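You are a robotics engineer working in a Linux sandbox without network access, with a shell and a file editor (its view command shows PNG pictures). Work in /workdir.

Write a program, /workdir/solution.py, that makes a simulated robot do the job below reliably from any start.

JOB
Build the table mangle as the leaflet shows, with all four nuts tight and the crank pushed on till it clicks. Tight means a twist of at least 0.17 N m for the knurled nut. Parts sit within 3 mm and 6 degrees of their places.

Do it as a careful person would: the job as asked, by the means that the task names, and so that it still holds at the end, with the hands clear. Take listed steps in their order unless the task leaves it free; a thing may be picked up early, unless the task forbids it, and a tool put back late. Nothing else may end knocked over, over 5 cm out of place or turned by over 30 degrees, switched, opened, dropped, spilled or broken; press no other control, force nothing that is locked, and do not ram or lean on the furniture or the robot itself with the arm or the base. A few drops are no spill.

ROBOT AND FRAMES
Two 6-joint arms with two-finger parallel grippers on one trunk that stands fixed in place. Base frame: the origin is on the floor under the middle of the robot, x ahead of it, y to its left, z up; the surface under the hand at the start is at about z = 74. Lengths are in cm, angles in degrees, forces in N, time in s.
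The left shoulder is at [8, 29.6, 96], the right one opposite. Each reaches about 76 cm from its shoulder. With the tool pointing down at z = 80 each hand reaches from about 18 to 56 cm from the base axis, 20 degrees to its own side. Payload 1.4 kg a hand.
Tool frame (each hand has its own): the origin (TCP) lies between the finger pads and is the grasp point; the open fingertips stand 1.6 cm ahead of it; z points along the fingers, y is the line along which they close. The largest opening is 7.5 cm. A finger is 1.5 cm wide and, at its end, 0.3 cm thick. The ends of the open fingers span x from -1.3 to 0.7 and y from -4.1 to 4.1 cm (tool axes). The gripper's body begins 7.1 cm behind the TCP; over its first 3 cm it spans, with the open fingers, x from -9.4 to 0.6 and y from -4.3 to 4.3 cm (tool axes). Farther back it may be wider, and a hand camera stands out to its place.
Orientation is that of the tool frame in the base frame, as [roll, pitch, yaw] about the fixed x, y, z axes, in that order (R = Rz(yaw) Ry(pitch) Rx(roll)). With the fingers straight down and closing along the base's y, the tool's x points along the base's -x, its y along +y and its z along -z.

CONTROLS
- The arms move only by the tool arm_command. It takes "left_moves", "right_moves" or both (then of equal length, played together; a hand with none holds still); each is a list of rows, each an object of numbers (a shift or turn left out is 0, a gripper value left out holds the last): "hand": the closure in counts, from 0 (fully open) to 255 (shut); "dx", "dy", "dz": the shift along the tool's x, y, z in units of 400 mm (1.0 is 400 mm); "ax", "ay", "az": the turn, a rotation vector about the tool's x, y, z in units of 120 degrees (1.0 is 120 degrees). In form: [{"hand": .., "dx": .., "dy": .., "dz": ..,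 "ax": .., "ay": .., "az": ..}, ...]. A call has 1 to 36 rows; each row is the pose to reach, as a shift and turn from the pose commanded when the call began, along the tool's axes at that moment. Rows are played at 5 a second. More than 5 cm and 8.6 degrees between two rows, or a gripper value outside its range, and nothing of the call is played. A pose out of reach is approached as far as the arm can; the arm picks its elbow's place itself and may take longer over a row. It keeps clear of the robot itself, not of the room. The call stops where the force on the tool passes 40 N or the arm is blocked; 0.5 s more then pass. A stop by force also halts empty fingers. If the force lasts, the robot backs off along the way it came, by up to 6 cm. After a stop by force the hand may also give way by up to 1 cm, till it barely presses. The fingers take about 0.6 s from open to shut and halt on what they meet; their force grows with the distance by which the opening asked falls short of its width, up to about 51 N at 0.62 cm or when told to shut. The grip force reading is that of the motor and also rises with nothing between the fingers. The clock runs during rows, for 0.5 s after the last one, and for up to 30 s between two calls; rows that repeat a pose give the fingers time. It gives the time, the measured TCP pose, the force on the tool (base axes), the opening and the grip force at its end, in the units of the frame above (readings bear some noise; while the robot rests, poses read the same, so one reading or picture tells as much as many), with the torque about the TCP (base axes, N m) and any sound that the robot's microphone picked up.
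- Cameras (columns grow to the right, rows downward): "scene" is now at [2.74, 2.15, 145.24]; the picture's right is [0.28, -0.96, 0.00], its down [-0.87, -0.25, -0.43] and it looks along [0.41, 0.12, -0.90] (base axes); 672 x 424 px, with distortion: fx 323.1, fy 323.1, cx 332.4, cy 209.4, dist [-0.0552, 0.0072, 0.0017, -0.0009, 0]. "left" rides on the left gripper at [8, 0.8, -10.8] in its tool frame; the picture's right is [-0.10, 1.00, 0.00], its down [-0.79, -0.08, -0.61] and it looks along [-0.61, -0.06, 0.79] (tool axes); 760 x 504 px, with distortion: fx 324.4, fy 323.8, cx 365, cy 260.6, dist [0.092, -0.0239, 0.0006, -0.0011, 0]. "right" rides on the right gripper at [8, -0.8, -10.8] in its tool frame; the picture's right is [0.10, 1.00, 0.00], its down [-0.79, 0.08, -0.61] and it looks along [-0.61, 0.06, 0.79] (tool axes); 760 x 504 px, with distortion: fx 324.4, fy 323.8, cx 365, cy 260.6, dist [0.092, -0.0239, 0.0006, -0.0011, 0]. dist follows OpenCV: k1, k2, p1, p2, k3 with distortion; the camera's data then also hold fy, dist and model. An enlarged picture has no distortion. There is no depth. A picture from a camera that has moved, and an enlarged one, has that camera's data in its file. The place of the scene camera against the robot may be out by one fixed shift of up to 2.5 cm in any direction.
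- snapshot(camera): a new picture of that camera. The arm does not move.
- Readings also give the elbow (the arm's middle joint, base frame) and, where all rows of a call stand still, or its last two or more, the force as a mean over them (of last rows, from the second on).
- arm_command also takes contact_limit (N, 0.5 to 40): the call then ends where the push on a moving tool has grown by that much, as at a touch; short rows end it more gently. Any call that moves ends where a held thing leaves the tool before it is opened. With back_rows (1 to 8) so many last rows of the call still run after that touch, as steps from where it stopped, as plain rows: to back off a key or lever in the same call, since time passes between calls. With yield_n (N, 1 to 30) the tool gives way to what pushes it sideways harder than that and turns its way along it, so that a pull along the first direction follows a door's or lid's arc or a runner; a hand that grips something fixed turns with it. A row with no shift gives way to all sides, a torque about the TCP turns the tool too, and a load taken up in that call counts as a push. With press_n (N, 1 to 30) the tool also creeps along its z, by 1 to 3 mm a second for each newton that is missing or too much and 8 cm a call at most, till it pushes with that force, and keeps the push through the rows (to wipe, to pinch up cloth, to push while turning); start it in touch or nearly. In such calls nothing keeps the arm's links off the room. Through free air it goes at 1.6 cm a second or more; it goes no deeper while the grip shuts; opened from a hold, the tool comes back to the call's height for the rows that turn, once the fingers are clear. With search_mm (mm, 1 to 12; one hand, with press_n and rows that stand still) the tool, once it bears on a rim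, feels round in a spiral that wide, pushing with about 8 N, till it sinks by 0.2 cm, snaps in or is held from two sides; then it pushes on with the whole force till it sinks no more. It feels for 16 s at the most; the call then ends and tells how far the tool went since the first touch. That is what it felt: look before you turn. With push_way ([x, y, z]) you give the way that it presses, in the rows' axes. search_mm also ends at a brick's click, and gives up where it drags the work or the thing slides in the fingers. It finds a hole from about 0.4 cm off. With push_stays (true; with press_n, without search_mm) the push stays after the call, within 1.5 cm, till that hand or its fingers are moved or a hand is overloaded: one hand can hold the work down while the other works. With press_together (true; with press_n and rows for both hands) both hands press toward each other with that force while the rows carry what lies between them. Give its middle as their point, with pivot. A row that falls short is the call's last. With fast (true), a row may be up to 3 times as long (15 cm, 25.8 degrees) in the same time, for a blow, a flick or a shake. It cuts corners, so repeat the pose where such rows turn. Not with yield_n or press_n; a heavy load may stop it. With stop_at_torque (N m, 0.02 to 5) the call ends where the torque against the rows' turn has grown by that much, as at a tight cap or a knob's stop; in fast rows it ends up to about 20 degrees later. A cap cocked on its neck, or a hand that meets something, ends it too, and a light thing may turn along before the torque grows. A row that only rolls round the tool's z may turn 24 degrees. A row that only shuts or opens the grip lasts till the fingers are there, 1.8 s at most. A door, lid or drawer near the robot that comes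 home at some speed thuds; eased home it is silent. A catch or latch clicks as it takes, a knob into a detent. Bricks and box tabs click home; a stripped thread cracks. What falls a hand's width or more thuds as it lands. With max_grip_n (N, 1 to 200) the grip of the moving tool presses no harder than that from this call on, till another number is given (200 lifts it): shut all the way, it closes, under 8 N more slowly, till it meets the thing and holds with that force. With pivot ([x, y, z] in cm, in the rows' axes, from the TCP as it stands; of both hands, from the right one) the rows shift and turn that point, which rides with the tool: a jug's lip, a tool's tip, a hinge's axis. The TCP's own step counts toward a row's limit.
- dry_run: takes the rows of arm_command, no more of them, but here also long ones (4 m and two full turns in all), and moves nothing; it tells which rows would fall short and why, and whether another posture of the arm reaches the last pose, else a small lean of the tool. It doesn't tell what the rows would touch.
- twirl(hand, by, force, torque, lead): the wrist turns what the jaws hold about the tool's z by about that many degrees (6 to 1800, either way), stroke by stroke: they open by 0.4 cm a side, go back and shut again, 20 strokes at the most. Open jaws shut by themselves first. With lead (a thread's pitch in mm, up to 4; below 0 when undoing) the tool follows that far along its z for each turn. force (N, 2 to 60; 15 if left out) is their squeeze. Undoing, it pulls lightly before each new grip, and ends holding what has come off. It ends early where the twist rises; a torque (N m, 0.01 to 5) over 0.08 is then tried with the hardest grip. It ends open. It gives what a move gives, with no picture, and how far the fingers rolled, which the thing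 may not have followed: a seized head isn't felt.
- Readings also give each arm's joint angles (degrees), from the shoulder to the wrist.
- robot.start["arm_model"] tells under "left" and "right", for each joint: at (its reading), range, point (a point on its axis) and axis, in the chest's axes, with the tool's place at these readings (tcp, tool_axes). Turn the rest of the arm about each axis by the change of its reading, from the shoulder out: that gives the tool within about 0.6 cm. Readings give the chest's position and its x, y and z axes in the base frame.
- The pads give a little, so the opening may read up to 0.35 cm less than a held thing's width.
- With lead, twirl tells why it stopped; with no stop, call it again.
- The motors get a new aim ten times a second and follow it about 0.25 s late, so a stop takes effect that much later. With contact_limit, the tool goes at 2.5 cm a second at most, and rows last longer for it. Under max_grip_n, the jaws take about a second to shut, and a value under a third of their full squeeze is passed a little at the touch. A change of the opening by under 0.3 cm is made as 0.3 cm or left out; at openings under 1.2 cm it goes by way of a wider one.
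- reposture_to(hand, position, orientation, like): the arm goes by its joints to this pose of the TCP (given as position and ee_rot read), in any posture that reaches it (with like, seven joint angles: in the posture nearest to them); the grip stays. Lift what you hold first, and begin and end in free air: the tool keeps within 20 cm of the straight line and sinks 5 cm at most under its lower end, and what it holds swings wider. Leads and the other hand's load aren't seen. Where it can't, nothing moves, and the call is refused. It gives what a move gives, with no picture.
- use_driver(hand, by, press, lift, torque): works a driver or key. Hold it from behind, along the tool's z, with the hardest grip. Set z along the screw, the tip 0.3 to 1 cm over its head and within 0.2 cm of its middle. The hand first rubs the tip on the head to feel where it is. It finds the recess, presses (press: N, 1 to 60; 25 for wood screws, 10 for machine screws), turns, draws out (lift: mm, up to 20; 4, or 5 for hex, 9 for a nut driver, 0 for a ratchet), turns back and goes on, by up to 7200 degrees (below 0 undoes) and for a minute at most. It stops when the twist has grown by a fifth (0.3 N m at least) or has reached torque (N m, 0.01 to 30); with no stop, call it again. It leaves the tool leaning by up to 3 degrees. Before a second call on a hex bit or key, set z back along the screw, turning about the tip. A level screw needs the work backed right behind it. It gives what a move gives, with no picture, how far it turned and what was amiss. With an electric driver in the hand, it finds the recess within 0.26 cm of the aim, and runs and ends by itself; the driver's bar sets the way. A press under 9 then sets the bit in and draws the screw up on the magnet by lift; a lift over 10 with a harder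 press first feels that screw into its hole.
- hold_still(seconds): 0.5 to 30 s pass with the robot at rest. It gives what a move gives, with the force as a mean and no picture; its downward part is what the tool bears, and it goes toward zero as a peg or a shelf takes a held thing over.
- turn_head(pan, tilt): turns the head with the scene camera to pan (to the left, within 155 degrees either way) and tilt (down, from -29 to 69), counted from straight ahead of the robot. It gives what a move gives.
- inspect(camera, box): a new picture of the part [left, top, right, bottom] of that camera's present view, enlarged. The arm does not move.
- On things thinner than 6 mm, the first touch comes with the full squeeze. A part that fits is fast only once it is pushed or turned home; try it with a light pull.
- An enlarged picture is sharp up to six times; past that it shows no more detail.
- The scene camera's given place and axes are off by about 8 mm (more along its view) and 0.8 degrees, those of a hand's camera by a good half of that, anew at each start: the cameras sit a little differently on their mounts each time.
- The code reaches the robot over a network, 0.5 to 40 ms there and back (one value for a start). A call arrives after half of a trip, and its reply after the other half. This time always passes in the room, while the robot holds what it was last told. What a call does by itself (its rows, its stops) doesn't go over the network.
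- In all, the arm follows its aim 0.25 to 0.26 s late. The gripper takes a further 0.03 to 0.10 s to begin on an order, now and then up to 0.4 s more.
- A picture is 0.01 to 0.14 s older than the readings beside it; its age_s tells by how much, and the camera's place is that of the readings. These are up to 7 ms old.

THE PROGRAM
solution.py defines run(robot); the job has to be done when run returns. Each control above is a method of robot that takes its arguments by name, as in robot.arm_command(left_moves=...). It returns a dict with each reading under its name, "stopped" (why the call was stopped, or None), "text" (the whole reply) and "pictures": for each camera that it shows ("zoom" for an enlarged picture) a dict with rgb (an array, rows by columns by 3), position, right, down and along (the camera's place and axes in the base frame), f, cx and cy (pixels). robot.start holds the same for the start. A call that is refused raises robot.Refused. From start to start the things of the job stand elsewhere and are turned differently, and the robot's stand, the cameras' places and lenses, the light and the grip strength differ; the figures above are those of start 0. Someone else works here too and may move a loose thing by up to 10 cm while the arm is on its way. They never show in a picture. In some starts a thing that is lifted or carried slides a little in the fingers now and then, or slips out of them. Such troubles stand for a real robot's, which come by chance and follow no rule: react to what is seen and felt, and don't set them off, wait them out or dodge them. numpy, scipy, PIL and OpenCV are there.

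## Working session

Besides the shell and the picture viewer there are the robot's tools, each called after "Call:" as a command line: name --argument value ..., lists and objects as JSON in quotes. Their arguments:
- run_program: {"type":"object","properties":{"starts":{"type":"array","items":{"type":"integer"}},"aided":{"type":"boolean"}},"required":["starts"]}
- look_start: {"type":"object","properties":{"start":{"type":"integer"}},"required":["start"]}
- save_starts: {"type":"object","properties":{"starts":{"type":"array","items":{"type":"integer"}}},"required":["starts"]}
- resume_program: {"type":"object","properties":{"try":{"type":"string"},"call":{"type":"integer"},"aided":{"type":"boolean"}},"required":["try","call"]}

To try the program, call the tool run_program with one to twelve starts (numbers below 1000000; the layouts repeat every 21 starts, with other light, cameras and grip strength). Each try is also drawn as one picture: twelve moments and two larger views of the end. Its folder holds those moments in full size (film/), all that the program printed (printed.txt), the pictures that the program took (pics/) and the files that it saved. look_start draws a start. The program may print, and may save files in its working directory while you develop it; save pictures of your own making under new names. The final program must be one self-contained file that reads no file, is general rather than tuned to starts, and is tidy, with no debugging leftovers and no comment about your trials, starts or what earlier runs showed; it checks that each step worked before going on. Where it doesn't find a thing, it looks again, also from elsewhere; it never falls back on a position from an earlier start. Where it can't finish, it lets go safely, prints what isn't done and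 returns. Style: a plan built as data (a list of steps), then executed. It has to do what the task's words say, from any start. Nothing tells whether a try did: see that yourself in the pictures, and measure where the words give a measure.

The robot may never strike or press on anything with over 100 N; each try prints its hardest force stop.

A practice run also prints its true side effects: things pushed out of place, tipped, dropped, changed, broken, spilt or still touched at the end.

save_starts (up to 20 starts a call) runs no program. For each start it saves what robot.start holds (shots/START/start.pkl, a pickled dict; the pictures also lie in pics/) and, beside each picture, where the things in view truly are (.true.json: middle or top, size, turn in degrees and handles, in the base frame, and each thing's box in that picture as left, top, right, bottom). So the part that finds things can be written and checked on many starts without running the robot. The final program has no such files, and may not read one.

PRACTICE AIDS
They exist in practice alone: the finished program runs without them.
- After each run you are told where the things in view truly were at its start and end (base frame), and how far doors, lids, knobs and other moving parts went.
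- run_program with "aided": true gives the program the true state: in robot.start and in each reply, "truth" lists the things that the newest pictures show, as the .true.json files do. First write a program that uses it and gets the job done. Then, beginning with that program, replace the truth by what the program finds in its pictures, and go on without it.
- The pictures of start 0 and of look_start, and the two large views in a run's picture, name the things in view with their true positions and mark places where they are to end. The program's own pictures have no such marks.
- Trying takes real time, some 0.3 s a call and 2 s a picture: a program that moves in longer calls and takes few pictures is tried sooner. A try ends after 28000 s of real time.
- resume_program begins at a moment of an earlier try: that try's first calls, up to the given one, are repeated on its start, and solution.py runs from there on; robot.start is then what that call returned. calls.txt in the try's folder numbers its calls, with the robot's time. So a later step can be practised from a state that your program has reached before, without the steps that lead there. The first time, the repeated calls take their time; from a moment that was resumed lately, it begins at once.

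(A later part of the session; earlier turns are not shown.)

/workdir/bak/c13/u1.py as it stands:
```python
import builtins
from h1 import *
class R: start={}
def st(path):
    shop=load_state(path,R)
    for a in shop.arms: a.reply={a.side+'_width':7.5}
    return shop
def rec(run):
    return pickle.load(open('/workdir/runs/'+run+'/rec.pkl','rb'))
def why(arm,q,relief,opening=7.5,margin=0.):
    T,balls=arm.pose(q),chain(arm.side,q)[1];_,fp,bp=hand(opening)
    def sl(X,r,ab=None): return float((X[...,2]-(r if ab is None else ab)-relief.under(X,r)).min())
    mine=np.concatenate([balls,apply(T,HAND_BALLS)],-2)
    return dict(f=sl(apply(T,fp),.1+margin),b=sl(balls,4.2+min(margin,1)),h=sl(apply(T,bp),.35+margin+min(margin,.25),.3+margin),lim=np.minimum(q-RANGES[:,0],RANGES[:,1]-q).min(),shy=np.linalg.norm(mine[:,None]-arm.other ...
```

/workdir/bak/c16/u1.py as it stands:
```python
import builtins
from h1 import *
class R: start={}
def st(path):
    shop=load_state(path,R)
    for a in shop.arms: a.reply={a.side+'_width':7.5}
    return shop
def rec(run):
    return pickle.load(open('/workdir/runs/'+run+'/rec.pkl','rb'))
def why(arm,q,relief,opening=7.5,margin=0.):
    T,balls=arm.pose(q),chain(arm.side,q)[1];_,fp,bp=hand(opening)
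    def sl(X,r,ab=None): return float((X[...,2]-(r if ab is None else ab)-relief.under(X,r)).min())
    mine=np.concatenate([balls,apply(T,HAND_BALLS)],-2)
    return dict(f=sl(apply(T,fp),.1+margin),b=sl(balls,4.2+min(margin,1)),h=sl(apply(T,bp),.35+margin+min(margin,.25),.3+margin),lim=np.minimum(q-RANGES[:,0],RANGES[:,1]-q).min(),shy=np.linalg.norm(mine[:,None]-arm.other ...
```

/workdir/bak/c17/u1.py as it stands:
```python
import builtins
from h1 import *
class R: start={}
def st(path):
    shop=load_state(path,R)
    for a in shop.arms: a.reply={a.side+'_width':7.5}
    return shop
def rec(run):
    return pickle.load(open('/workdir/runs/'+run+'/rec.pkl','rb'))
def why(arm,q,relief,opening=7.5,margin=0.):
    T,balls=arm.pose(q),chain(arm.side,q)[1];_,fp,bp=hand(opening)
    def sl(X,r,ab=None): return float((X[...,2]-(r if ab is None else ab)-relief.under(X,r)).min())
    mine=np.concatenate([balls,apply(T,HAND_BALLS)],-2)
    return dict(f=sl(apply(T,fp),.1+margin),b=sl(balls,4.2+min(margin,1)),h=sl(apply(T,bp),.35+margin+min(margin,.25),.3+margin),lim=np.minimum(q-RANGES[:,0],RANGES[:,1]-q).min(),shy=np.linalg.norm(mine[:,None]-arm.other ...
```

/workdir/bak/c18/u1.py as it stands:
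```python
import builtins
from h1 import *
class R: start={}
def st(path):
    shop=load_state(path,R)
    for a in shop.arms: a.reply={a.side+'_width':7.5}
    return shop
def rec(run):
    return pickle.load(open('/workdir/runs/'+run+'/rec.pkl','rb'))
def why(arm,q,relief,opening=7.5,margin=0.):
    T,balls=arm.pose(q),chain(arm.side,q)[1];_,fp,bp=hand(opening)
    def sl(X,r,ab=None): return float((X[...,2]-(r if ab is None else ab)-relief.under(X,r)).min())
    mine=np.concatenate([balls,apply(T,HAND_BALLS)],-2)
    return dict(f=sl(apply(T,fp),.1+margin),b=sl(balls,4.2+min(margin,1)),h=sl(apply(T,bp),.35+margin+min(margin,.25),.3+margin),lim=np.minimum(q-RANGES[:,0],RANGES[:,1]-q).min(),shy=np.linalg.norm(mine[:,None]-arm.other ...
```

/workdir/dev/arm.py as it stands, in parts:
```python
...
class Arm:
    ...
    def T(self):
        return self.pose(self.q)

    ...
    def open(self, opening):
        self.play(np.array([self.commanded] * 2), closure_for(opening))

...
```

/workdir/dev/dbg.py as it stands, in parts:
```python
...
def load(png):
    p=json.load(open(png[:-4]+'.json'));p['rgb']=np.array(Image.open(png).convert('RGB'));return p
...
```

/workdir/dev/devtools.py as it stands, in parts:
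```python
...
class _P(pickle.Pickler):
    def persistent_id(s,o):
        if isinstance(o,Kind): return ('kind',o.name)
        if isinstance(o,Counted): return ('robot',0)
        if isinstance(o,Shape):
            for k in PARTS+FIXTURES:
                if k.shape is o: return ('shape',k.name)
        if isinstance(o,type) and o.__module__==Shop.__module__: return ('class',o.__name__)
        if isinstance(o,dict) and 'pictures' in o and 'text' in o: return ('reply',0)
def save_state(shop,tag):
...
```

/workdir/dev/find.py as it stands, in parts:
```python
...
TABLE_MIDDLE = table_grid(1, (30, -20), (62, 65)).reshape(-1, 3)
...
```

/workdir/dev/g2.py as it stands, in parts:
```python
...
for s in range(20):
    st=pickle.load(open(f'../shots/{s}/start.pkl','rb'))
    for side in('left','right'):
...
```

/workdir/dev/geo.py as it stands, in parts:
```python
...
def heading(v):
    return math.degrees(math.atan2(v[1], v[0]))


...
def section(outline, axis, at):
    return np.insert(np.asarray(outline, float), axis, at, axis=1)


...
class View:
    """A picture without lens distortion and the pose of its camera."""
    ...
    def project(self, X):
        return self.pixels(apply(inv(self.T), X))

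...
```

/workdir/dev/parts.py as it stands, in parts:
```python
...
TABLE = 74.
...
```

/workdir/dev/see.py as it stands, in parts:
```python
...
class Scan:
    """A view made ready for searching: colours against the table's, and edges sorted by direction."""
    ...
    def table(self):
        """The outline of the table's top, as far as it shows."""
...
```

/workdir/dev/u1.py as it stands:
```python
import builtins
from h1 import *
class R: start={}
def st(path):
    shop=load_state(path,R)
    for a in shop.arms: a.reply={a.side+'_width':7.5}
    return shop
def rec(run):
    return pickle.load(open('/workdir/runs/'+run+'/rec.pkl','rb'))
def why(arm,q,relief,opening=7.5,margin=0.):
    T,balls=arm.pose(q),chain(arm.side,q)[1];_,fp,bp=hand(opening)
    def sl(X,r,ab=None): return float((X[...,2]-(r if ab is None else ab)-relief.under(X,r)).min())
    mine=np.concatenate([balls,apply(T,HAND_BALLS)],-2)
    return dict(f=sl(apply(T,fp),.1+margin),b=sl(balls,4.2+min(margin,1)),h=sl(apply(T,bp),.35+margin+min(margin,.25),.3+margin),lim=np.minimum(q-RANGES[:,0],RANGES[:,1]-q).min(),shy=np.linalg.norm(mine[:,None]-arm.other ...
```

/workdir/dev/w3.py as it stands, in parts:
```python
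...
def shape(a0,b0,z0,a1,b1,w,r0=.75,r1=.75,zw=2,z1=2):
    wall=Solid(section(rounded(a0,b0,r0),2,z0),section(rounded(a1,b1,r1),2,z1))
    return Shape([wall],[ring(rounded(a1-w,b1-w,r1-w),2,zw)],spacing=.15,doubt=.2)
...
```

```bash
cd /workdir/dev; cat find.py
```

```text
from see import *

# ---------------------------------------------------------------- what is where

TABLE_MIDDLE = table_grid(1, (30, -20), (62, 65)).reshape(-1, 3)
ON_CRADLE = 0.9
FRAME_SIDES = Shape(FRAME.shape.solids[1:], spacing=5.)


class Stock:
    """The things that have been found, and the table that they lie on."""

    def __init__(self):
        self.things, self.ghosts, self.outline, self.dropped = [], [], None, False
        self.grid = table_grid(1.)
        self.seen = np.zeros(self.grid.shape[:2], bool)

    def of_kind(self, *kinds):
        return [t for t in self.things if t.kind in kinds]

    def missing(self, kinds=PARTS):
        return [kind for kind in kinds if len(self.of_kind(kind)) < kind.count]

    @property
    def frame(self):
        return self.of_kind(FRAME)[0]

    @property
    def assembly(self):
        return [self.frame] + [t for t in self.things if t.place is not None]

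    def set_frame(self, T):
        self.frame.T = T
        for thing in self.things:
            if thing.place is not None:
                thing.T = T @ thing.place

    def carry(self, T):
        """Moves the whole map."""
        for thing in self.things:
            thing.T = T @ thing.T
        self.outline = apply(T, section(self.outline, 2, TABLE))[:, :2]

    def in_frame(self, thing):
        """Whether a loose thing has come to lie in or on the frame."""
        return (np.abs(apply(inv(self.frame.T), thing.centre)[:2]) < (15, 7.5)).all() or thing.centre[2] > TABLE + 5

    def believable(self, thing):
        """Whether a find is good enough; it has to be better where finds of its kind have come to nothing before."""
        count = sum(t.kind is thing.kind and np.linalg.norm(t.centre - thing.centre) < 1 + t.shape.radius for t in self.ghosts)
        return thing.score > 0.3 + 0.08 * max(0, count - 1)

    def cover(self, thing):
        """The things that may hide parts of a thing."""
        return [(t.shape, t.T, 0.05) for t in self.things
                if t is not thing and np.linalg.norm(t.centre - thing.centre) < t.shape.radius + thing.shape.radius + 12]

    def ground(self, points):
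        """Points set down on the table, or on the flat things that lie there."""
        out = np.array(points, float)
        out[..., 2] = TABLE
        for thing in self.of_kind(PEG_BOARD, BOARD, CRADLE, FRAME):
            if thing.place is None:
                corners = thing.shape.solids[0].corners
                over = (np.abs(apply(inv(thing.T), out)[..., :2]) < corners.max(0)[:2]).all(-1)
                out[..., 2] = np.where(over, np.maximum(out[..., 2], thing.T[2, 3] + corners[:, 2].max()), out[..., 2])
        return out

    def screen(self, scan, *without):
        """Hides the known things in a scan, but for the flat ones that others may lie on."""
        for thing in self.things:
            flat = thing.kind in (BOARD, PEG_BOARD) and thing.place is None or thing.kind is PAN and self.dropped
            if thing not in without and not flat and not (thing.kind is CRADLE and self.missing(ROLLERS)):
                shape = FRAME_SIDES if thing.kind is FRAME and self.dropped else thing.shape
                scan.hide(shape, thing.T, 0.25 * scan.scale(thing.centre))

    def find_large(self, scan, kind, height=0.1):
        """Adds the missing things of one kind that a scan shows."""
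        step = 1.4 if kind is LEAFLET else 0.7
        spots = table_grid(step).reshape(-1, 3)
        spots = spots[(inset(self.outline, spots) > -1) & (self.ground(spots)[:, 2] < TABLE + 1.3)]
        uv = scan.view.project(spots + (0, 0, 1 if kind is FRAME else kind.shape.centre[2]))
        reach = 3 * scan.scale(scan.view.on_plane(scan.view.size / 2, TABLE)) if kind in (CRANK, RAIL) else 3
        painted = cv2.morphologyEx((scan.paint(kind.paint) & ~scan.hidden).astype(np.uint8), cv2.MORPH_OPEN, disc(2.5))
        spots = spots[(lookup(cv2.dilate(painted, np.ones((int(2 * reach),) * 2)), uv) > 0) & scan.view.inside(uv, -100)]
        if kind in ROLLERS:
            spots = spots + (0, 0, ON_CRADLE)
        found = scan.best(kind, spots, 0.7 * step, 7 + kind.count, height=height) if len(spots) else []
        trace('large', kind.name, *[t.score for t in found[:4]])  #DEV
        for thing in found:
            apart = all(np.linalg.norm(thing.centre - t.centre) > 4 for t in self.things if t.kind is not CRADLE)
            if self.missing([kind]) and self.believable(thing) and apart:
                self.things.append(thing)
                if kind not in (BOARD, PEG_BOARD):
                    scan.hide(thing.shape, thing.T, 0.25 * scan.scale(thing.centre))
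        rollers = [t.T for t in self.of_kind(*ROLLERS) if t.place is None]
        if len(rollers) == 2 and gap(*rollers)[0] < 12 and self.missing([CRADLE]):
            middle = np.mean(rollers, 0)[:3, 3]
            self.things.append(Thing(CRADLE, on_table([middle[0], middle[1], heading(rollers[0][:, 0])])))
            scan.hide(CRADLE.shape, self.things[-1].T, 0.8 * scan.scale(middle))

    def sunk(self, thing):
        """How deep a thing reaches into the table or the flat things on it."""
        points = apply(thing.T, thing.shape.points[::7])
        flats = [t for t in self.of_kind(PEG_BOARD, BOARD) if t.place is None]
        return max([TABLE - points[:, 2].min()] + [-t.shape.distance(apply(inv(t.T), points)).min() for t in flats])

    def identify(self, scan, paint, point, spread, count=3):
        """The small part of some paint that fits best near a point: lying level, or else tipped on an edge."""
        steps = np.arange(-spread, spread + 0.01, 0.2)
        spots = self.ground(point + np.array([(a, b, 0) for a in steps for b in steps]))
        around = section(circle(1.8 + spread / 2), 2, 0)
        uphill = (self.ground(point + around)[:, 2] - TABLE) @ around
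        found = []
        for kind in [kind for kind in PARTS if kind.small and kind.paint == paint]:
            for height in np.unique(spots[:, 2].round(1)):
                found += [(t.score, t) for t in scan.best(kind, spots[spots[:, 2].round(1) == height], 0.2, count, height=0.01, tilt=0.3)]
            if np.linalg.norm(uphill) > 0.5 and kind is not SPRING and max(found, default=(0,), key=lambda f: f[0])[0] < 0.72:
                for angle in (14, 30):
                    tip = pose(rot(unit(np.cross(uphill, (0, 0, 1))) * math.radians(angle)))
                    found += [(t.score - 0.06, t) for t in scan.best(kind, spots * (1, 1, 0) + (0, 0, TABLE), 0.2, count, tip, 0.1, 10)]
        return max(found, key=lambda f: f[0] - 0.15 * (self.sunk(f[1]) > 0.35), default=(0, None))[1]

    def find_small(self, scan, enlarge=None):
        """Adds the missing small parts that a scan shows; enlarge gives a closer scan of a place."""
        found = []
        for paint in sorted({kind.paint for kind in self.missing() if kind.small}):
            for point in scan.blobs(paint):
                thing = self.identify(scan, paint, point, 1.)
                if thing and thing.score > 0.15 and enlarge:
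                    thing = self.identify(enlarge(thing.centre), paint, thing.centre, 0.6, 3)
                found += [thing] if thing else []
        found.sort(key=lambda t: -t.score)
        trace('small', *['%s %.2f' % (t.kind.name[:3], t.score) for t in found])  #DEV
        for thing in found:
            apart = all(np.linalg.norm(thing.centre - t.centre) > 1.7 for t in self.things if t.kind.small)
            if self.missing([thing.kind]) and self.believable(thing) and apart:
                self.things.append(thing)
```

```bash
cd /workdir/dev; export PYTHONPATH=.:$PYTHONPATH; grep -n "def table" -A22 see.py | head -50; grep -n "def table_grid" -A4 *.py | head -8; sed -n 30,60p ../runs/052_start59/log.txt | grep -E 'large|missing' | cut -c1-120; rm -f ../pics/m.png; python3 - <<'E'
import cv2,numpy as np
a=cv2.imread('../runs/052_start59/dbg/001.jpg');b=cv2.imread('../runs/052_start59/pics/000_scene.png')
a=cv2.resize(a,None,fx=640/a.shape[0],fy=640/a.shape[0],interpolation=cv2.INTER_AREA);b=cv2.resize(b,None,fx=640/424,fy=640/424)
cv2.imwrite('../pics/m.png',np.hstack([a,b[:640]]))
E
```

```text
76:def table_grid(step, lo=(-25, -75), hi=(105, 115)):
77-    x, y = np.meshgrid(np.arange(lo[0], hi[0], step), np.arange(lo[1], hi[1], step), indexing='ij')
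78-    return np.stack([x, y, 0 * x + TABLE], -1)
79-
80-
81-def lookup(image, uv):
82-    ij = np.round(uv).astype(int)
83-    return image[..., np.clip(ij[..., 1], 0, image.shape[-2] - 1), np.clip(ij[..., 0], 0, image.shape[-1] - 1)]
84-
85-
86-class Scan:
87-    """A view made ready for searching: colours against the table's, and edges sorted by direction."""
88-
89-    def __init__(self, view, region, tint=None):
90-        """region holds points that lie mostly on the table; tint is the table's colour in this camera, if known."""
91-        self.view, self.eye = view, view.T[:3, 3]
92-        self.hidden = view.valid == 0
93-        self.hide_all(view.cover)
94-        uv = view.project(region)
95-        uv = uv[view.inside(uv) & ~lookup(self.hidden, uv)]
96-        tones = lookup(view.tones(1.2).transpose(2, 0, 1), uv).T if len(uv) > 30 else view.tones(1.2)[::4, ::4].reshape(-1, 3)
97-        bright = np.percentile(tones[:, 0], 80)
98-        tones = tones[tones[:, 0] >= bright - 0.7]
--
147:    def table(self):
148-        """The outline of the table's top, as far as it shows."""
149-        grid = table_grid(0.5)
150-        uv = self.view.project(grid)
151-        bare = lookup(self.paint('table') & ~self.hidden, uv) & self.view.inside(uv)
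152-        _, labels, sizes, _ = cv2.connectedComponentsWithStats(cv2.morphologyEx(bare.astype(np.uint8), cv2.MORPH_OPEN, disc(3)))
153-        areas = np.r_[0, sizes[1:, cv2.CC_STAT_AREA]]
154-        near = np.unique(labels[cv2.dilate((labels == np.argmax(areas)).astype(np.uint8), np.ones((81, 81))) > 0])
155-        return cv2.convexHull(grid[np.isin(labels, near[areas[near] > 400])][:, :2].astype(np.float32))[:, 0]
156-
157-    def candidates(self, kind, spots, tolerance, count, tip):
158-        """The poses of a kind, standing on some spots, whose outline and paint agree best with the picture."""
159-        view, shape, found = self.view, kind.shape, []
160-        paint = np.where(self.hidden, 0.55, self.paint(kind.paint)).astype(np.float32)
161-        solids = [s for s in shape.solids if s.tag not in ('shaft', 'handle', 'stud', 'spacer', 'peg')]
162-        rng = np.random.default_rng(0)
163-        weights = np.array([np.prod(np.sort(np.ptp(s.corners, axis=0))[1:]) for s in solids])
164-        inner = np.array([0.3 * s.corners.mean(0) + 0.7 * rng.dirichlet(np.full(len(s.corners), 0.1)) @ s.corners
165-                          for s in rng.choice(solids, 24, p=weights / weights.sum())])
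166-        patches = np.unique(np.floor(spots[:, :2] / max(10, shape.radius)), axis=0, return_inverse=True)[1].ravel()
167-        for way, rest in enumerate(kind.rests):
168-            for yaw in kind.yaws(rest, min(20., math.degrees(1.6 * tolerance / shape.radius))):
169-                R = set_down(shape, tip @ turn_z(yaw) @ rest)
see.py:76:def table_grid(step, lo=(-25, -75), hi=(105, 115)):
see.py-77-    x, y = np.meshgrid(np.arange(lo[0], hi[0], step), np.arange(lo[1], hi[1], step), indexing='ij')
see.py-78-    return np.stack([x, y, 0 * x + TABLE], -1)
see.py-79-
see.py-80-
c96 large drive roller 0.00 0.00 0.00 0.00
c96 large crank 0.00 0.00 0.00 0.00
c109 missing drive roller crank #18
c112 large drive roller 0.16 0.13 0.12 0.00
c112 large crank 0.37 0.33 0.27 0.25
c112 missing drive roller #19
c115 large drive roller 0.68 0.64 0.64 0.64
c115 missing #20
```

View /workdir/pics/m.png

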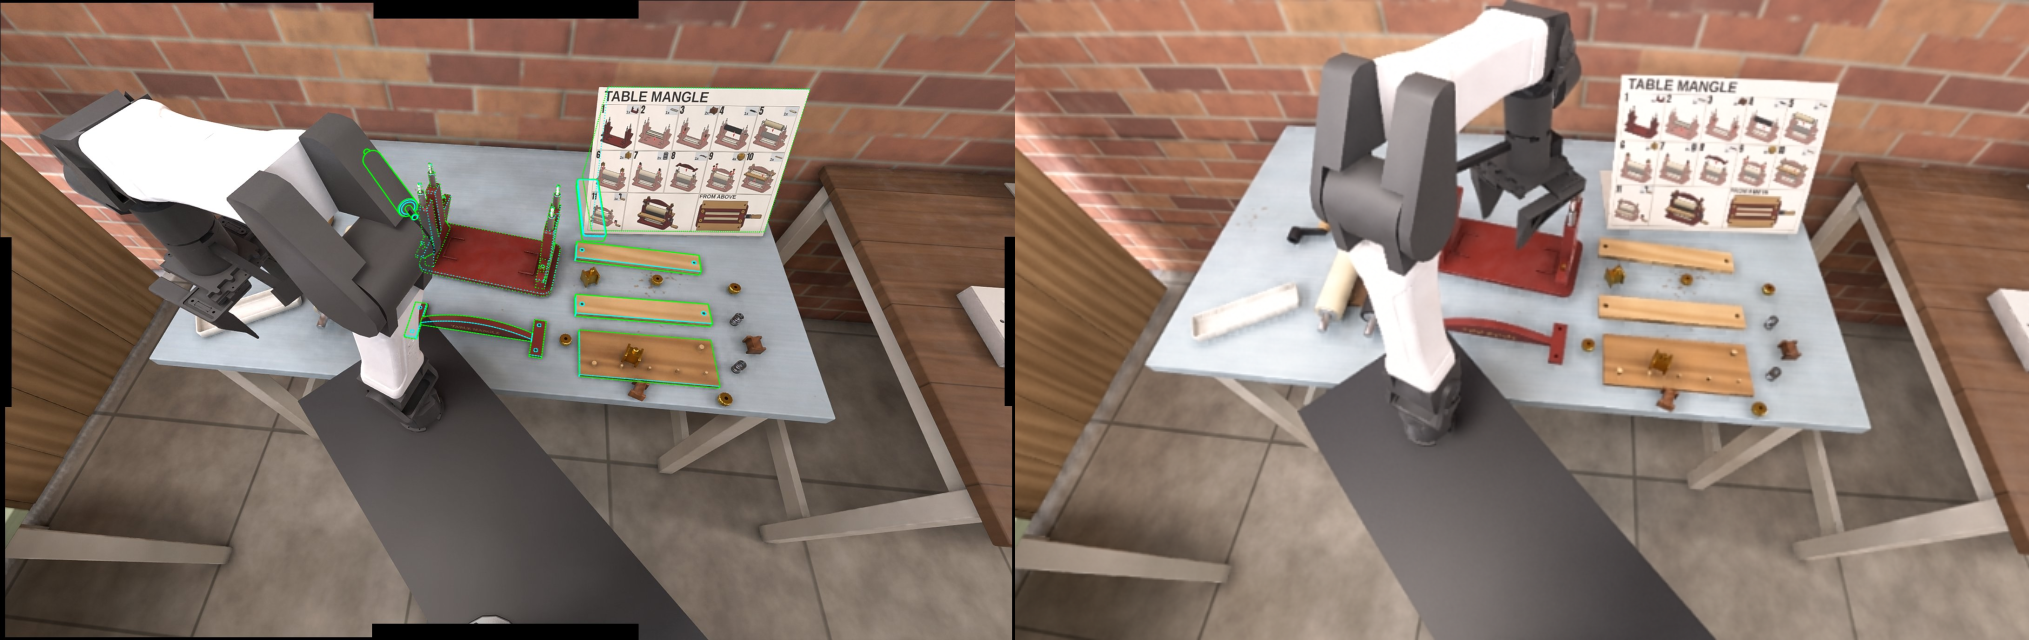

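```bash
cd /workdir/dev; export PYTHONPATH=.:$PYTHONPATH; sed -n 98,146p see.py; sed -n 170,232p see.py; python3 - <<'E'
import pickle,json,glob,numpy as np
for s in range(20):
    j=json.load(open(glob.glob(f'../shots/{s}/pics/*scene.json')[0]));a=j['along']
    d=json.load(open(glob.glob(f'../shots/{s}/pics/*scene.true.json')[0]))
    print(s,round(np.degrees(np.arctan2(a[1],a[0]))),[(x['name'][:5],[round(v) for v in x['centre'][:2]]) for x in d if x['name'] in('drip pan','crank','mangle frame')],end=' | ')
E
```

```text
        tones = tones[tones[:, 0] >= bright - 0.7]
        bare = tones[tones[:, 2] <= (np.percentile(tones[:, 2], 10) if tint is None else tint[1]) + 0.05]
        self.white = np.median(bare, 0) if len(bare) > 0.04 * len(tones) else np.r_[bright + 0.15, tint]
        if tint is not None:
            self.white[1:] = (self.white[1:] + tint) / 2
        tones = view.tones(1.2) - self.white
        self.tones = np.dstack([tones, tones[..., 2] / np.maximum(tones[..., 1], 0.1)])
        self._paints, self._ridges = {}, {}

    def hide(self, shape, T, grow=2):
        self.hidden |= cv2.dilate(self.view.mask(shape, T), disc(grow)) > 0

    def hide_all(self, cover):
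        for shape, T, grow in cover:
            self.hide(shape, T, 4 + (grow > 1) * grow * self.scale(apply(T, shape.centre)))

    def scale(self, point):
        """Pixels per centimetre at a point."""
        return self.view.f / max(3., apply(inv(self.view.T), point)[2])

    def paint(self, name):
        if name not in self._paints:
            mask = (cv2.inRange(self.tones, *PAINTS[name]) > 0) | (self.view.glare & (name in PALE))
            if name == 'steel':
                width = int(5 * self.scale(self.view.on_plane(self.view.size / 2, TABLE)))
                mask &= cv2.morphologyEx(self.tones[..., 0].copy(), cv2.MORPH_BLACKHAT, np.ones((width, width))) > 0.35
            self._paints[name] = mask
        return self._paints[name]

    def keep_to(self, outline):
        """Hides what lies beyond an outline on the table."""
        size = self.view.size
        uv = np.stack(np.meshgrid(np.arange(0, size[0], 4.), np.arange(0, size[1], 4.)), -1)
        beyond = inset(outline, self.view.on_plane(uv + 1.5, TABLE)) < 0.4
        self.hidden |= beyond.repeat(4, 0).repeat(4, 1)[:size[1], :size[0]]

    def ridges(self, pixels):
        """For eight directions, the strength of the best edge within so many pixels."""
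        pixels = max(1, round(pixels))
        if pixels not in self._ridges:
            image = self.view.tones(1.2)
            gx, gy = cv2.Sobel(image, -1, 1, 0, scale=0.25), cv2.Sobel(image, -1, 0, 1, scale=0.25)
            xx, yy, xy = (gx * gx).sum(2), (gy * gy).sum(2), (gx * gy).sum(2)
            strength, angle = (xx + yy) / (xx + yy + 0.1 ** 2), np.arctan2(2 * xy, xx - yy)
            self._ridges[pixels] = np.array([
                cv2.dilate((255 * strength * np.maximum(np.cos(angle - k * np.pi / 4), 0) ** 2).astype(np.uint8), disc(pixels))
                for k in range(8)])
        return self._ridges[pixels]

                share = lookup(paint, view.project(spots[:, None] + apply(R, inner))).mean(1)
                for patch in np.unique(patches[share > 0.5]):
                    k = np.nonzero((share > 0.5) & (patches == patch))[0]
                    middle = spots[k].mean(0)
                    index = shape.outline(apply(inv(R), self.eye - middle))[0]
                    index = index[np.linspace(0, len(index) - 1, 70).astype(int)]
                    points = apply(R, shape.points[index])
                    step = view.project(middle + points + 0.05 * shape.tangents[index] @ R[:3, :3].T) - view.project(middle + points)
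                    direction = np.round(np.arctan2(step[:, 0], -step[:, 1]) * 8 / np.pi).astype(int) % 8
                    ij = np.clip(view.project(spots[k, None] + points).round(), 0, view.size - 1).astype(int)
                    edges = self.ridges(tolerance * self.scale(spots.mean(0)))[direction, ij[..., 1], ij[..., 0]] / 255
                    score = np.where(self.hidden[ij[..., 1], ij[..., 0]], 0.4, edges).mean(1) * (0.5 + share[k] / 2)
                    if kind.small:
                        uv = view.project(middle + points)
                        rays = circle(1, n=16)
                        rim = uv[np.argmax(uv @ rays.T, 0)] + rays * 0.45 * self.scale(middle) - view.project(middle)
                        score *= 1 - 0.8 * lookup(paint, view.project(spots[k, None]) + rim).mean(1)
                    found += [(score[i], way, shift(*spots[k[i]]) @ R) for i in np.argsort(-score)[:1 if kind.small else 2]]
        chosen, ways = [], set()
        for score, way, T in sorted(found, key=lambda f: -f[0]):
            new = kind.small and way not in ways and score > 0.15
            if new or len(chosen) < count and not any(likeness(kind, T, U) < 3.5 * tolerance for U in chosen):
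                chosen.append(T)
                ways.add(way)
        return chosen

    def agreement(self, kind, T, tolerance):
        """How well a kind at a pose explains the edges and the paint in the picture (0 to 1), and how much of it shows."""
        view, shape = self.view, kind.shape
        t, whole = Trace(view, shape, T, 2.5 * tolerance), len(shape.outline(apply(inv(T), self.eye))[0])
        if t.n < 10:
            return 0., 0.
        shown = ~lookup(self.hidden, t.uv)
        weights = (0.5 + 0.5 * t.contour) * shown
        edges = weights @ t.support(T, tolerance) / max(weights.sum(), 1.)
        mask = view.mask(shape, T)
        x, y, w, h = cv2.boundingRect(cv2.dilate(mask, np.ones((31, 31))))
        mask, paint, open_ = (a[y:y + h, x:x + w] for a in (mask, self.paint(kind.paint), ~self.hidden))
        within, rim = (mask > 0) & open_, (cv2.dilate(mask, disc(min(15, 0.5 * t.scale))) > mask) & open_
        fill, spill = paint[within].sum() / (within.sum() + 1), paint[rim].sum() / (rim.sum() + 1)
        edges = edges ** 0.6 if kind is PAN else edges * (0.8 + 0.25 * bore_shows(view, T)) if kind is NUT else edges
        return edges * min(1., fill / 0.6) * max(0., 1 - 1.5 * spill * kind.small), shown.mean() * min(1., t.n / min(whole, 500))

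    def best(self, kind, spots, tolerance, count, tip=np.eye(4), height=0.1, tilt=0.5):
        """Things of a kind that may stand on some spots, the likeliest first."""
        things = []
        for T in self.candidates(kind, spots, tolerance, count, tip):
            hold = stiffness((1 + height, 1 + height, height), (tilt, tilt, 10), pose(T[:3, :3].T, kind.shape.centre))
            fine = max(0.04, 1.1 / self.scale(T[:3, 3]))
            T = best_fit([self.view], kind.shape, [T], hold, tolerance * 0.7, fine=fine)[1]
            score, shown = self.agreement(kind, T, fine)
            things.append(Thing(kind, T, score * min(1., 0.4 + shown) if shown > 0.25 else 0.))
        return sorted(things, key=lambda t: -t.score)

    def blobs(self, paint):
        """Places where a patch of some paint stands that may be a small part."""
        mask = self.paint(paint) & ~self.hidden
        mask = cv2.morphologyEx(cv2.morphologyEx(mask.astype(np.uint8), cv2.MORPH_CLOSE, disc(2)), cv2.MORPH_OPEN, disc(2.5))
        depth = cv2.GaussianBlur(cv2.distanceTransform(mask, cv2.DIST_L2, 3), (0, 0), 2)
        peaks = np.argwhere((depth == cv2.dilate(depth, disc(8))) & (depth > 2))
        peaks = peaks[np.argsort(-depth[tuple(peaks.T)])]
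        out = []
        for (v, u), point in zip(peaks, self.view.on_plane(peaks[:, ::-1], TABLE + 1.3)):Traceback (most recent call last):
  File "<stdin>", line 5, in <module>
TypeError: string indices must be integers, not 'str'
```

```bash
cd /workdir/dev; export PYTHONPATH=.:$PYTHONPATH; cat > /tmp/a.py <<'E'
from u1 import *
import pickle,glob,json
out=[]
for s in range(20):
    S=pickle.load(open(f'../shots/{s}/start.pkl','rb'));v=View(S['pictures']['scene'])
    scan=Scan(v,TABLE_MIDDLE);h=scan.table();r=cv2.minAreaRect(h)
    print(s,round(heading(v.T[:3,2])),np.round(sorted(r[1])),end=' | ')
    img=v.rgb[...,::-1].copy();cv2.polylines(img,[v.project(section(h,2,TABLE)).astype(np.int32)],True,(0,255,0),2);cv2.putText(img,str(s),(10,40),0,1.3,(0,255,255),3);out.append(cv2.resize(img,(384,242),interpolation=cv2.INTER_AREA))
cv2.imwrite('../pics/m.png',np.vstack([np.hstack(out[i:i+5]) for i in range(0,20,5)]))
E
rm -f ../pics/m.png; python3 /tmp/a.py
```

```text
0 16 [ 70. 112.] | 1 3 [ 72. 155.] | 2 23 [ 74. 150.] | 3 19 [ 71. 177.] | 4 18 [ 74. 146.] | 5 12 [ 48. 109.] | 6 23 [ 71. 159.] | 7 10 [ 68. 127.] | 8 11 [ 80. 122.] | 9 18 [ 80. 178.] | 10 4 [ 77. 158.] | 11 8 [ 73. 118.] | 12 19 [ 72. 118.] | 13 5 [ 80. 148.] | 14 24 [ 84. 150.] | 15 20 [ 70. 111.] | 16 18 [ 66. 101.] | 17 48 [70. 84.] | 18 6 [ 70. 127.] | 19 16 [ 82. 190.] | 
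```

View /workdir/pics/m.png

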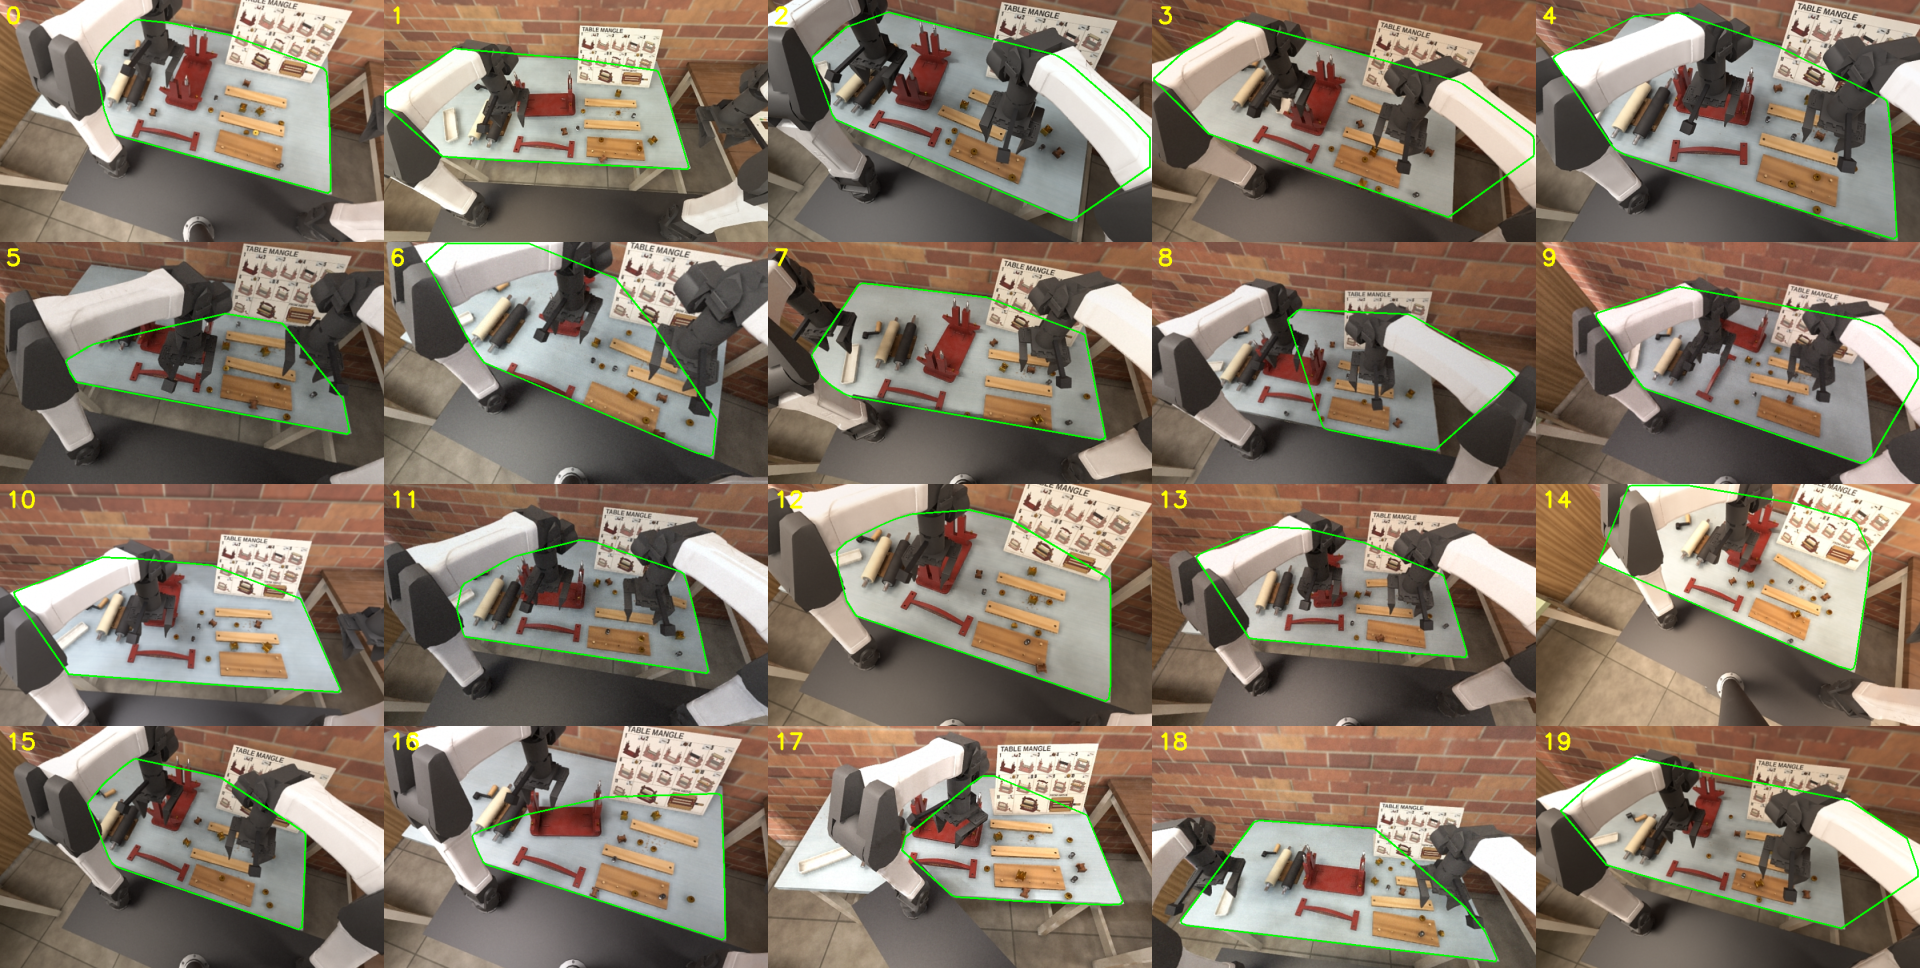

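```bash
cd /workdir/dev; sed -n 60,369p arm.py
```

```text
        self.commanded = self.measured = reading_pose(self.reply, side)
        self.camera = robot.start['pictures'][side]
        self.given_mount = self.mount = inv(self.measured) @ View(self.camera).T
        self.errors, self.sag = ERROR_MEAN * ERROR_SIGNS[side], np.zeros(6)
        self.held = self.grip = self.width = self.in_hand = self.destination = self.other = self.tint = None
        self.rng, self.shunned, self.clicked = np.random.default_rng(0), [], False

    def __getitem__(self, name):
        return self.reply[f'{self.side}_{name}']

    @property
    def q(self):
        return solve_joints(self.side, self.measured)[0]

    @property
    def T(self):
        return self.pose(self.q)

    @property
    def aim(self):
        """Where the tool has been told to be."""
        return self.pose(solve_joints(self.side, self.commanded)[0])

    @property
    def opening(self):
        return min(FULL_OPENING, max(0., self['width']))

    def slack(self, q, errors):
        """How far the joints truly stand from their readings."""
        fore, wrist = np.radians(q[..., 1] + q[..., 2]), np.radians(q[..., 1:4].sum(-1))
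        hand_out, swing = np.sin(wrist) * np.sin(np.radians(q[..., 4])), np.cos(wrist) * np.cos(np.radians(q[..., 4]))
        none = 0 * fore
        loads = np.stack([none, np.sin(np.radians(q[..., 1])), np.sin(fore), hand_out, swing, none], -1)
        return errors[:6] + loads * np.r_[0, errors[6:10], 0]

    def ends(self, errors):
        """How the whole arm is moved at its foot, and the tool at its end."""
        tool_move, foot_move = (twist(np.r_[e[:3], np.radians(e[3:])]) for e in (errors[10:16], errors[16:]))
        return shift(*foot(self.side)) @ foot_move @ shift(*-foot(self.side)), tool_move

    def pose(self, q, errors=None):
        e = self.errors if errors is None else errors
        foot_move, tool_move = self.ends(e)
        return foot_move @ chain(self.side, q + self.slack(q, e))[0] @ tool_move

    def joints(self, T):
        """The readings that put the tool at these poses, and the room left to the limits."""
        e, (foot_move, tool_move) = self.errors, self.ends(self.errors)
        true, room = solve_joints(self.side, inv(foot_move) @ T @ inv(tool_move))
        q = true - self.slack(true - self.slack(true, e), e)
        bend = np.radians(q[..., 2]) - math.atan2(6, 24.5)
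        stretch = np.where(true[..., 2] > 13.8, np.degrees(bend) / 2.5, room)
        return q, np.minimum(np.minimum(q - RANGES[:, 0], RANGES[:, 1] - q).min(-1), stretch)

    def free(self, q, relief, opening, margin=0., load=None, shy=True):
        """Whether the arm, with a load given by points in the tool's frame, is clear at these joint angles."""
        T, balls = self.pose(q), chain(self.side, q)[1]
        _, finger_points, body_points = hand(opening)
        ok = (relief.clear(apply(T, finger_points), 0.1 + margin) & relief.clear(balls, 4.2 + min(margin, 1.)) &
              relief.clear(apply(T, body_points), 0.35 + margin + min(margin, 0.25), 0.3 + margin) &
              (np.minimum(q - RANGES[:, 0], RANGES[:, 1] - q).min(-1) > 1.5))
        if load is not None:
            ok &= relief.clear(apply(T, load), max(0.2, margin), margin)
        if shy:
            mine = np.concatenate([balls, apply(T, HAND_BALLS)], -2)
            ok &= np.linalg.norm(mine[..., None, :] - self.other.balls(), axis=-1).min((-1, -2)) > 11
        return ok

    def shuns(self, T):
        """How often the arm has failed near each of some poses."""
        return sum(np.linalg.norm((T - U)[..., :3, :] * (7, 7, 7, 1), axis=(-1, -2)) < 4 for U in self.shunned)

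    def balls(self):
        T, balls = chain(self.side, self.q)
        return np.vstack([balls, apply(T, HAND_BALLS)])

    def bulk(self, spare):
        """The arm and its hand as things that may be in a camera's way."""
        T, balls = chain(self.side, self.q)
        joints = [foot(self.side), balls[0], balls[5], balls[1], balls[2], apply(T, (-4.4, 0, -12))]
        links = [tube(a - 2 * unit(b - a), b + 2 * unit(b - a), 3.2) for a, b in [*zip(joints, joints[1:]), (balls[2], balls[4])]]
        return [(Shape(links), np.eye(4), spare), (hand(self.opening)[0], self.T, 0.15), (HAND_EXTRAS, self.T, 0.15)]

    def take_reply(self, reply):
        for arm in (self, self.other):
            arm.reply, arm.measured = reply, reading_pose(reply, arm.side)
            arm.clicked |= 'snap' in reply['text'] or 'click' in reply['text']
        return reply

    def play(self, commands, closure=None, **options):
        """Plays commanded poses as rows. Returns why the arm stopped, or None."""
        while len(commands):
            steps = untwist(inv(self.commanded) @ commands[:36])
            steps = np.c_[steps[:, :3] / 40, np.degrees(steps[:, 3:]) / 120]
            n = int(np.argmax(np.r_[np.maximum(np.abs(steps[:, :3]).max(1), np.linalg.norm(steps[:, 3:], axis=1)), 2] > 1))
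            rows = [dict(zip(('dx', 'dy', 'dz', 'ax', 'ay', 'az'), map(float, step))) for step in steps[:n]]
            if closure is not None:
                rows[0]['hand'] = closure
            stopped = self.take_reply(self.robot.arm_command(**{self.side + '_moves': rows}, **options))['stopped']
            self.commanded, commands = (self.measured, []) if stopped else (commands[n - 1], commands[n:])
            if stopped:
                return stopped
        return None

    def rest(self):
        """Waits till the arm has stopped swaying."""
        for count in range(6):
            before = self.measured
            self.take_reply(self.robot.hold_still(seconds=0.5))
            trace('rest', count, gap(before, self.measured)) if gap(before, self.measured)[0] > 0.08 else 0  #DEV
            if gap(before, self.measured)[0] < 0.08:
                break

    def settle(self):
        """After a move through free air, a command that the arm did not follow has been cut short by the robot."""
        self.rest()
        distance, angle = gap(self.commanded, self.measured)
        if (distance > 0.5 or angle > 2) and (self.held is None or self.held.kind.small):
            self.commanded = self.measured
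        self.sag = np.zeros(6)
        self.learn_sag()

    def glide(self, goals, step=1.5, **options):
        """Straight lines through some poses. Returns why the arm stopped, or None."""
        stops = [self.aim] + list(np.reshape(goals, (-1, 4, 4)))
        q, room = self.joints(np.concatenate([between(a, b, step, 3 * step if step < 2 else 8) for a, b in zip(stops, stops[1:])]))
        if room.min() < 0:
            raise Trouble('a straight move leaves the reach of the arm')
        return self.play(chain(self.side, q)[0], **options)

    def move(self, goals, step=1.5, **options):
        stopped = self.glide(goals, step, **options)
        if stopped:
            raise Trouble(f'the {self.side} arm was stopped: {stopped}')

    def withdraw(self, T, step=1.):
        """Moves straight toward a pose, as far as the arm reaches."""
        way = between(self.aim, T, 0.5)
        count = np.argmin(np.r_[self.joints(way)[1] > 0.5, False])
        if count:
            self.move(way[count - 1], step)

    def sweep_through(self, poses, closure=None, **options):
        """Works the fingers where the tool stands, then plays poses as rows. Returns why the arm stopped, or None."""
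        return self.play(np.array([self.commanded, *chain(self.side, self.joints(np.array(poses))[0])[0]]), closure, **options)

    def reach(self, T, step=1.):
        """A short straight move through free air that allows for the arm's sag."""
        self.move([T @ inv(twist(self.sag))] * 2, step)
        self.rest()
        self.check_arrival()
        self.learn_sag()

    def check_arrival(self):
        """Raises Trouble if the robot has held the tool back from a pose in free air."""
        if gap(self.commanded, self.measured)[0] > (0.7 if self.held is None or self.held.kind.small else 2.5):
            self.shunned.append(self.aim)
            self.commanded = self.measured
            raise Trouble(f'the {self.side} arm does not get where it is sent')

    def feel(self, T, step=0.5, limit=16.):
        """A slow straight move that ends at a touch. Returns whether it went all the way."""
        return not self.glide([T @ inv(twist(self.sag))] * 2, step, contact_limit=limit)

    def strain(self, T, force):
        """How far the joints give, in degrees, when the tool pushes with some force at a pose."""
        q = self.joints(T)[0][..., None, :]
        levers = (chain(self.side, q + np.eye(6) / 2)[0] - chain(self.side, q - np.eye(6) / 2)[0])[..., :3, 3]
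        return np.degrees(np.degrees(levers @ force) / 100 / JOINT_STIFFNESS)

    def push(self, T, *forces):
        """Holds the tool at a pose while it pushes with one force after another. Returns why it stopped, or None."""
        q = self.joints(T)[0]
        stops = [solve_joints(self.side, self.commanded)[0]] + [q + self.strain(T, force) for force in forces]
        rows = np.vstack([line_of(a, b, (0.3, 0.3, 0.3, 2, 2, 2))[1:] for a, b in zip(stops, stops[1:])] + [stops[-1]] * 2)
        return self.play(chain(self.side, rows)[0])

    def learn_sag(self):
        excess = untwist(inv(self.aim) @ self.T) - self.sag
        size = np.linalg.norm(excess[:3]) + 15 * np.linalg.norm(excess[3:])
        self.sag = self.sag + excess * size ** 2 / (size ** 2 + 0.3 ** 2)

    def travel(self, T, relief, opening=None):
        """Goes to a pose round everything on the table."""
        load = None if self.held is None else apply(self.in_hand, self.held.kind.skin)
        if not self.free(solve_joints(self.side, self.commanded)[0], relief, self.opening, 0., load, shy=False):
            self.back_off(relief)
        goal, room = self.joints(T)
        start = solve_joints(self.side, self.commanded)[0]
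        closing = [] if opening is None else np.arange(opening, self.opening - 0.5)
        if len(closing) and all(self.free(start, relief, width, 0.6, shy=False) for width in closing):
            self.open(opening)
        width = self.opening if opening is None else max(opening, self.opening)
        ends = np.array([start, goal])
        for margin in (2., 1.2, 0.6, 0.3, 0.):
            if room > 0 and self.free(ends, relief, width, margin, load)[int(not margin):].all():
                route = find_route(start, goal, lambda q: self.free(q, relief, width, margin, load),
                                   JOINT_PACE, JOINT_SPREAD, self.rng, 150)
                if route:
                    break
        else:
            raise Trouble(f'no free way for the {self.side} arm')
        step, commands = 3.5 if self.held is None else 2.2, []
        for a, b in zip(route, route[1:]):
            fine = chain(self.side, line_of(a, b, 1.))[0]
            steps = np.array([gap(p, q) for p, q in zip(fine, fine[1:])]) / (step, 7.)
            n = max(1, math.ceil(steps.max() * len(steps)))
            commands += list(chain(self.side, np.linspace(a, b, n + 1)[list(range(1, n + 1)) + [n]])[0])
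        stopped = self.play(np.array(commands), None if opening is None else closure_for(opening))
        if stopped:
            raise Trouble(f'the {self.side} arm was stopped: {stopped}')
        self.settle()

    def back_off(self, relief):
        """Draws the tool out of whatever it is close to, by the shortest straight way that ends in free air."""
        load = None if self.held is None else apply(self.in_hand, self.held.kind.skin)
        self.commanded, T = self.measured, self.T
        ways = unit([(0, 0, 1), (0, 0, 1) - T[:3, 2], -T[:3, 2], (0, 0, 1) + unit(foot(self.side) - T[:3, 3])])
        goals = np.array([shift(*way * length) @ T for length in np.arange(0, 14) for way in ways])
        q, room = self.joints(goals)
        ok = (room > 0) & self.free(q, relief, self.opening, 0.6, load, shy=False)
        if ok.any() and not ok[0]:
            self.move(goals[np.argmax(ok)], 1.)

    def open(self, opening):
        self.play(np.array([self.commanded] * 2), closure_for(opening))

    def close(self):
        self.play(np.array([self.commanded] * 4), 255, max_grip_n=200)

    def look(self, points=None, spare=1., area=None):
        """An enlarged picture that shows some points or an area of the camera's picture, or else all of it."""
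        if points is not None:
            area = picture_box(self.camera, apply(inv(self.T @ self.mount), points), spare)
        area = area or [0, 0, *self.camera['rgb'].shape[1::-1]]
        picture = self.robot.inspect(camera=self.side, box=area)['pictures']['zoom']
        view = View(picture)
        self.measured = view.T @ inv(self.given_mount)
        view.q, view.tool = self.q, self.T
        view.T, view.cover = view.tool @ self.mount, [(hand(self.opening)[0], view.tool, 0.12), (ROBOT_BODY, np.eye(4), 0.2)]
        return view

    def find_mount(self):
        """Fits the camera's place on the hand to the outlines of the fingers."""
        sights = []
        for opening in (2.5, FULL_OPENING):
            self.open(opening)
            view = self.look(area=[130, 150, 600, 462])
            view.T = self.given_mount
            sights.append((view, hand(self.opening)[0]))
        hold = stiffness((0.25, 0.25, 0.5), 0.3, self.given_mount)
        slack = hold / 30
        view, shape = sights[-1]
        starts = [shift(*self.given_mount[:3, :3] @ (a, b, 0)) for a in (-0.4, 0, 0.4) for b in (-0.4, 0, 0.4)]
        fits = [fit_pose([view], shape, T, (0.6, 0.4, 0.2), (np.eye(4), hold))[0] for T in starts]
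        T = max(fits, key=lambda T: edge_score([view], shape, T, 0.04))
        for reach in (0.2, 0.1, 0.06):
            outlines = [(view, shape, *in_sight(view, shape, T, most=900)) for view, shape in sights]
            traces = [Trace(view, shape, T, reach, (index[rim], rim[rim])) for view, shape, index, rim in outlines]
            for _ in range(4):
                information, pull = slack, slack @ untwist(inv(T))
                for H, g in (t.equations(T, 0.3) for t in traces):
                    information, pull = information + H, pull + g
                T = T @ twist(np.linalg.solve(information, pull))
        self.mount = inv(T) @ self.given_mount


HAND_BALLS = np.array([[0., 0, -1], [-6, 0, -6], [-1, 0, -6], [6.5, 0, -11], [-4.4, 0, -12]])


def closure_for(opening):
    return int(round(255 * (1 - min(opening, FULL_OPENING) / FULL_OPENING)))


def picture_box(camera, Y, spare):
    """The part of a camera's picture that shows points given in its frame, with some centimetres to spare."""
    Y = Y[Y[:, 2] > 1] if (Y[:, 2] > 1).any() else np.array([[0., 0, 1]])
    size = np.array(camera['rgb'].shape[1::-1], float)
    xy = (Y[:, :2] / Y[:, 2:]).clip(-1.3, 1.3)
    r2 = (xy ** 2).sum(1, keepdims=True)
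    uv = xy * (1 + r2 * (camera['dist'][0] + r2 * camera['dist'][1])) * camera['f'] + (camera['cx'], camera['cy'])
    border = spare * camera['f'] / Y[:, 2:]
    lo, hi = (uv - border).min(0).clip(0, size), (uv + border).max(0).clip(0, size)
    half = size / 2 * np.clip(((hi - lo) / size).max(), 1 / 6, 1)
    middle = ((lo + hi) / 2).clip(half, size - half)
    return [int(v) for v in np.round(np.r_[middle - half, middle + half])]


def fit_errors(arms, sightings):
    """Fits the arms' errors to sightings, and returns the shift and turn of the map that goes with them.

    A sighting is (arm, joint angles, pose of the tool on the map, root of its information)."""
    n = len(ERROR_SPREAD)
    groups = [(k, arm, *map(np.array, list(zip(*own))[1:]))
              for k, arm in enumerate(arms) for own in [[s for s in sightings if s[0] is arm]] if own]

    def correction(x):
        return shift(40 + x[-3], x[-2]) @ turn_z(x[-1]) @ shift(-40)

    def misfits(x):
        errors = x[:2 * n].reshape(2, n) * [ERROR_SIGNS[arm.side] for arm in arms] - ERROR_MEAN
        out = [((errors - errors[:, 3:6] @ ERROR_COUPLING) / ERROR_SPREAD).ravel(), x[2 * n:] / (3, 3, 1)]
        for k, arm, q, seen, roots in groups:
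            e = (roots @ untwist(inv(correction(x) @ seen) @ arm.pose(q, x[k * n:k * n + n]))[..., None])[..., 0]
            out.append((e / (1 + (e ** 2).mean(1, keepdims=True) / 4) ** 0.35).ravel())
        return np.concatenate(out)

    x = least_squares(misfits, np.r_[arms[0].errors, arms[1].errors, 0, 0, 0], x_scale='jac', max_nfev=40).x
    arms[0].errors, arms[1].errors = x[:n], x[n:2 * n]
    return correction(x)
```

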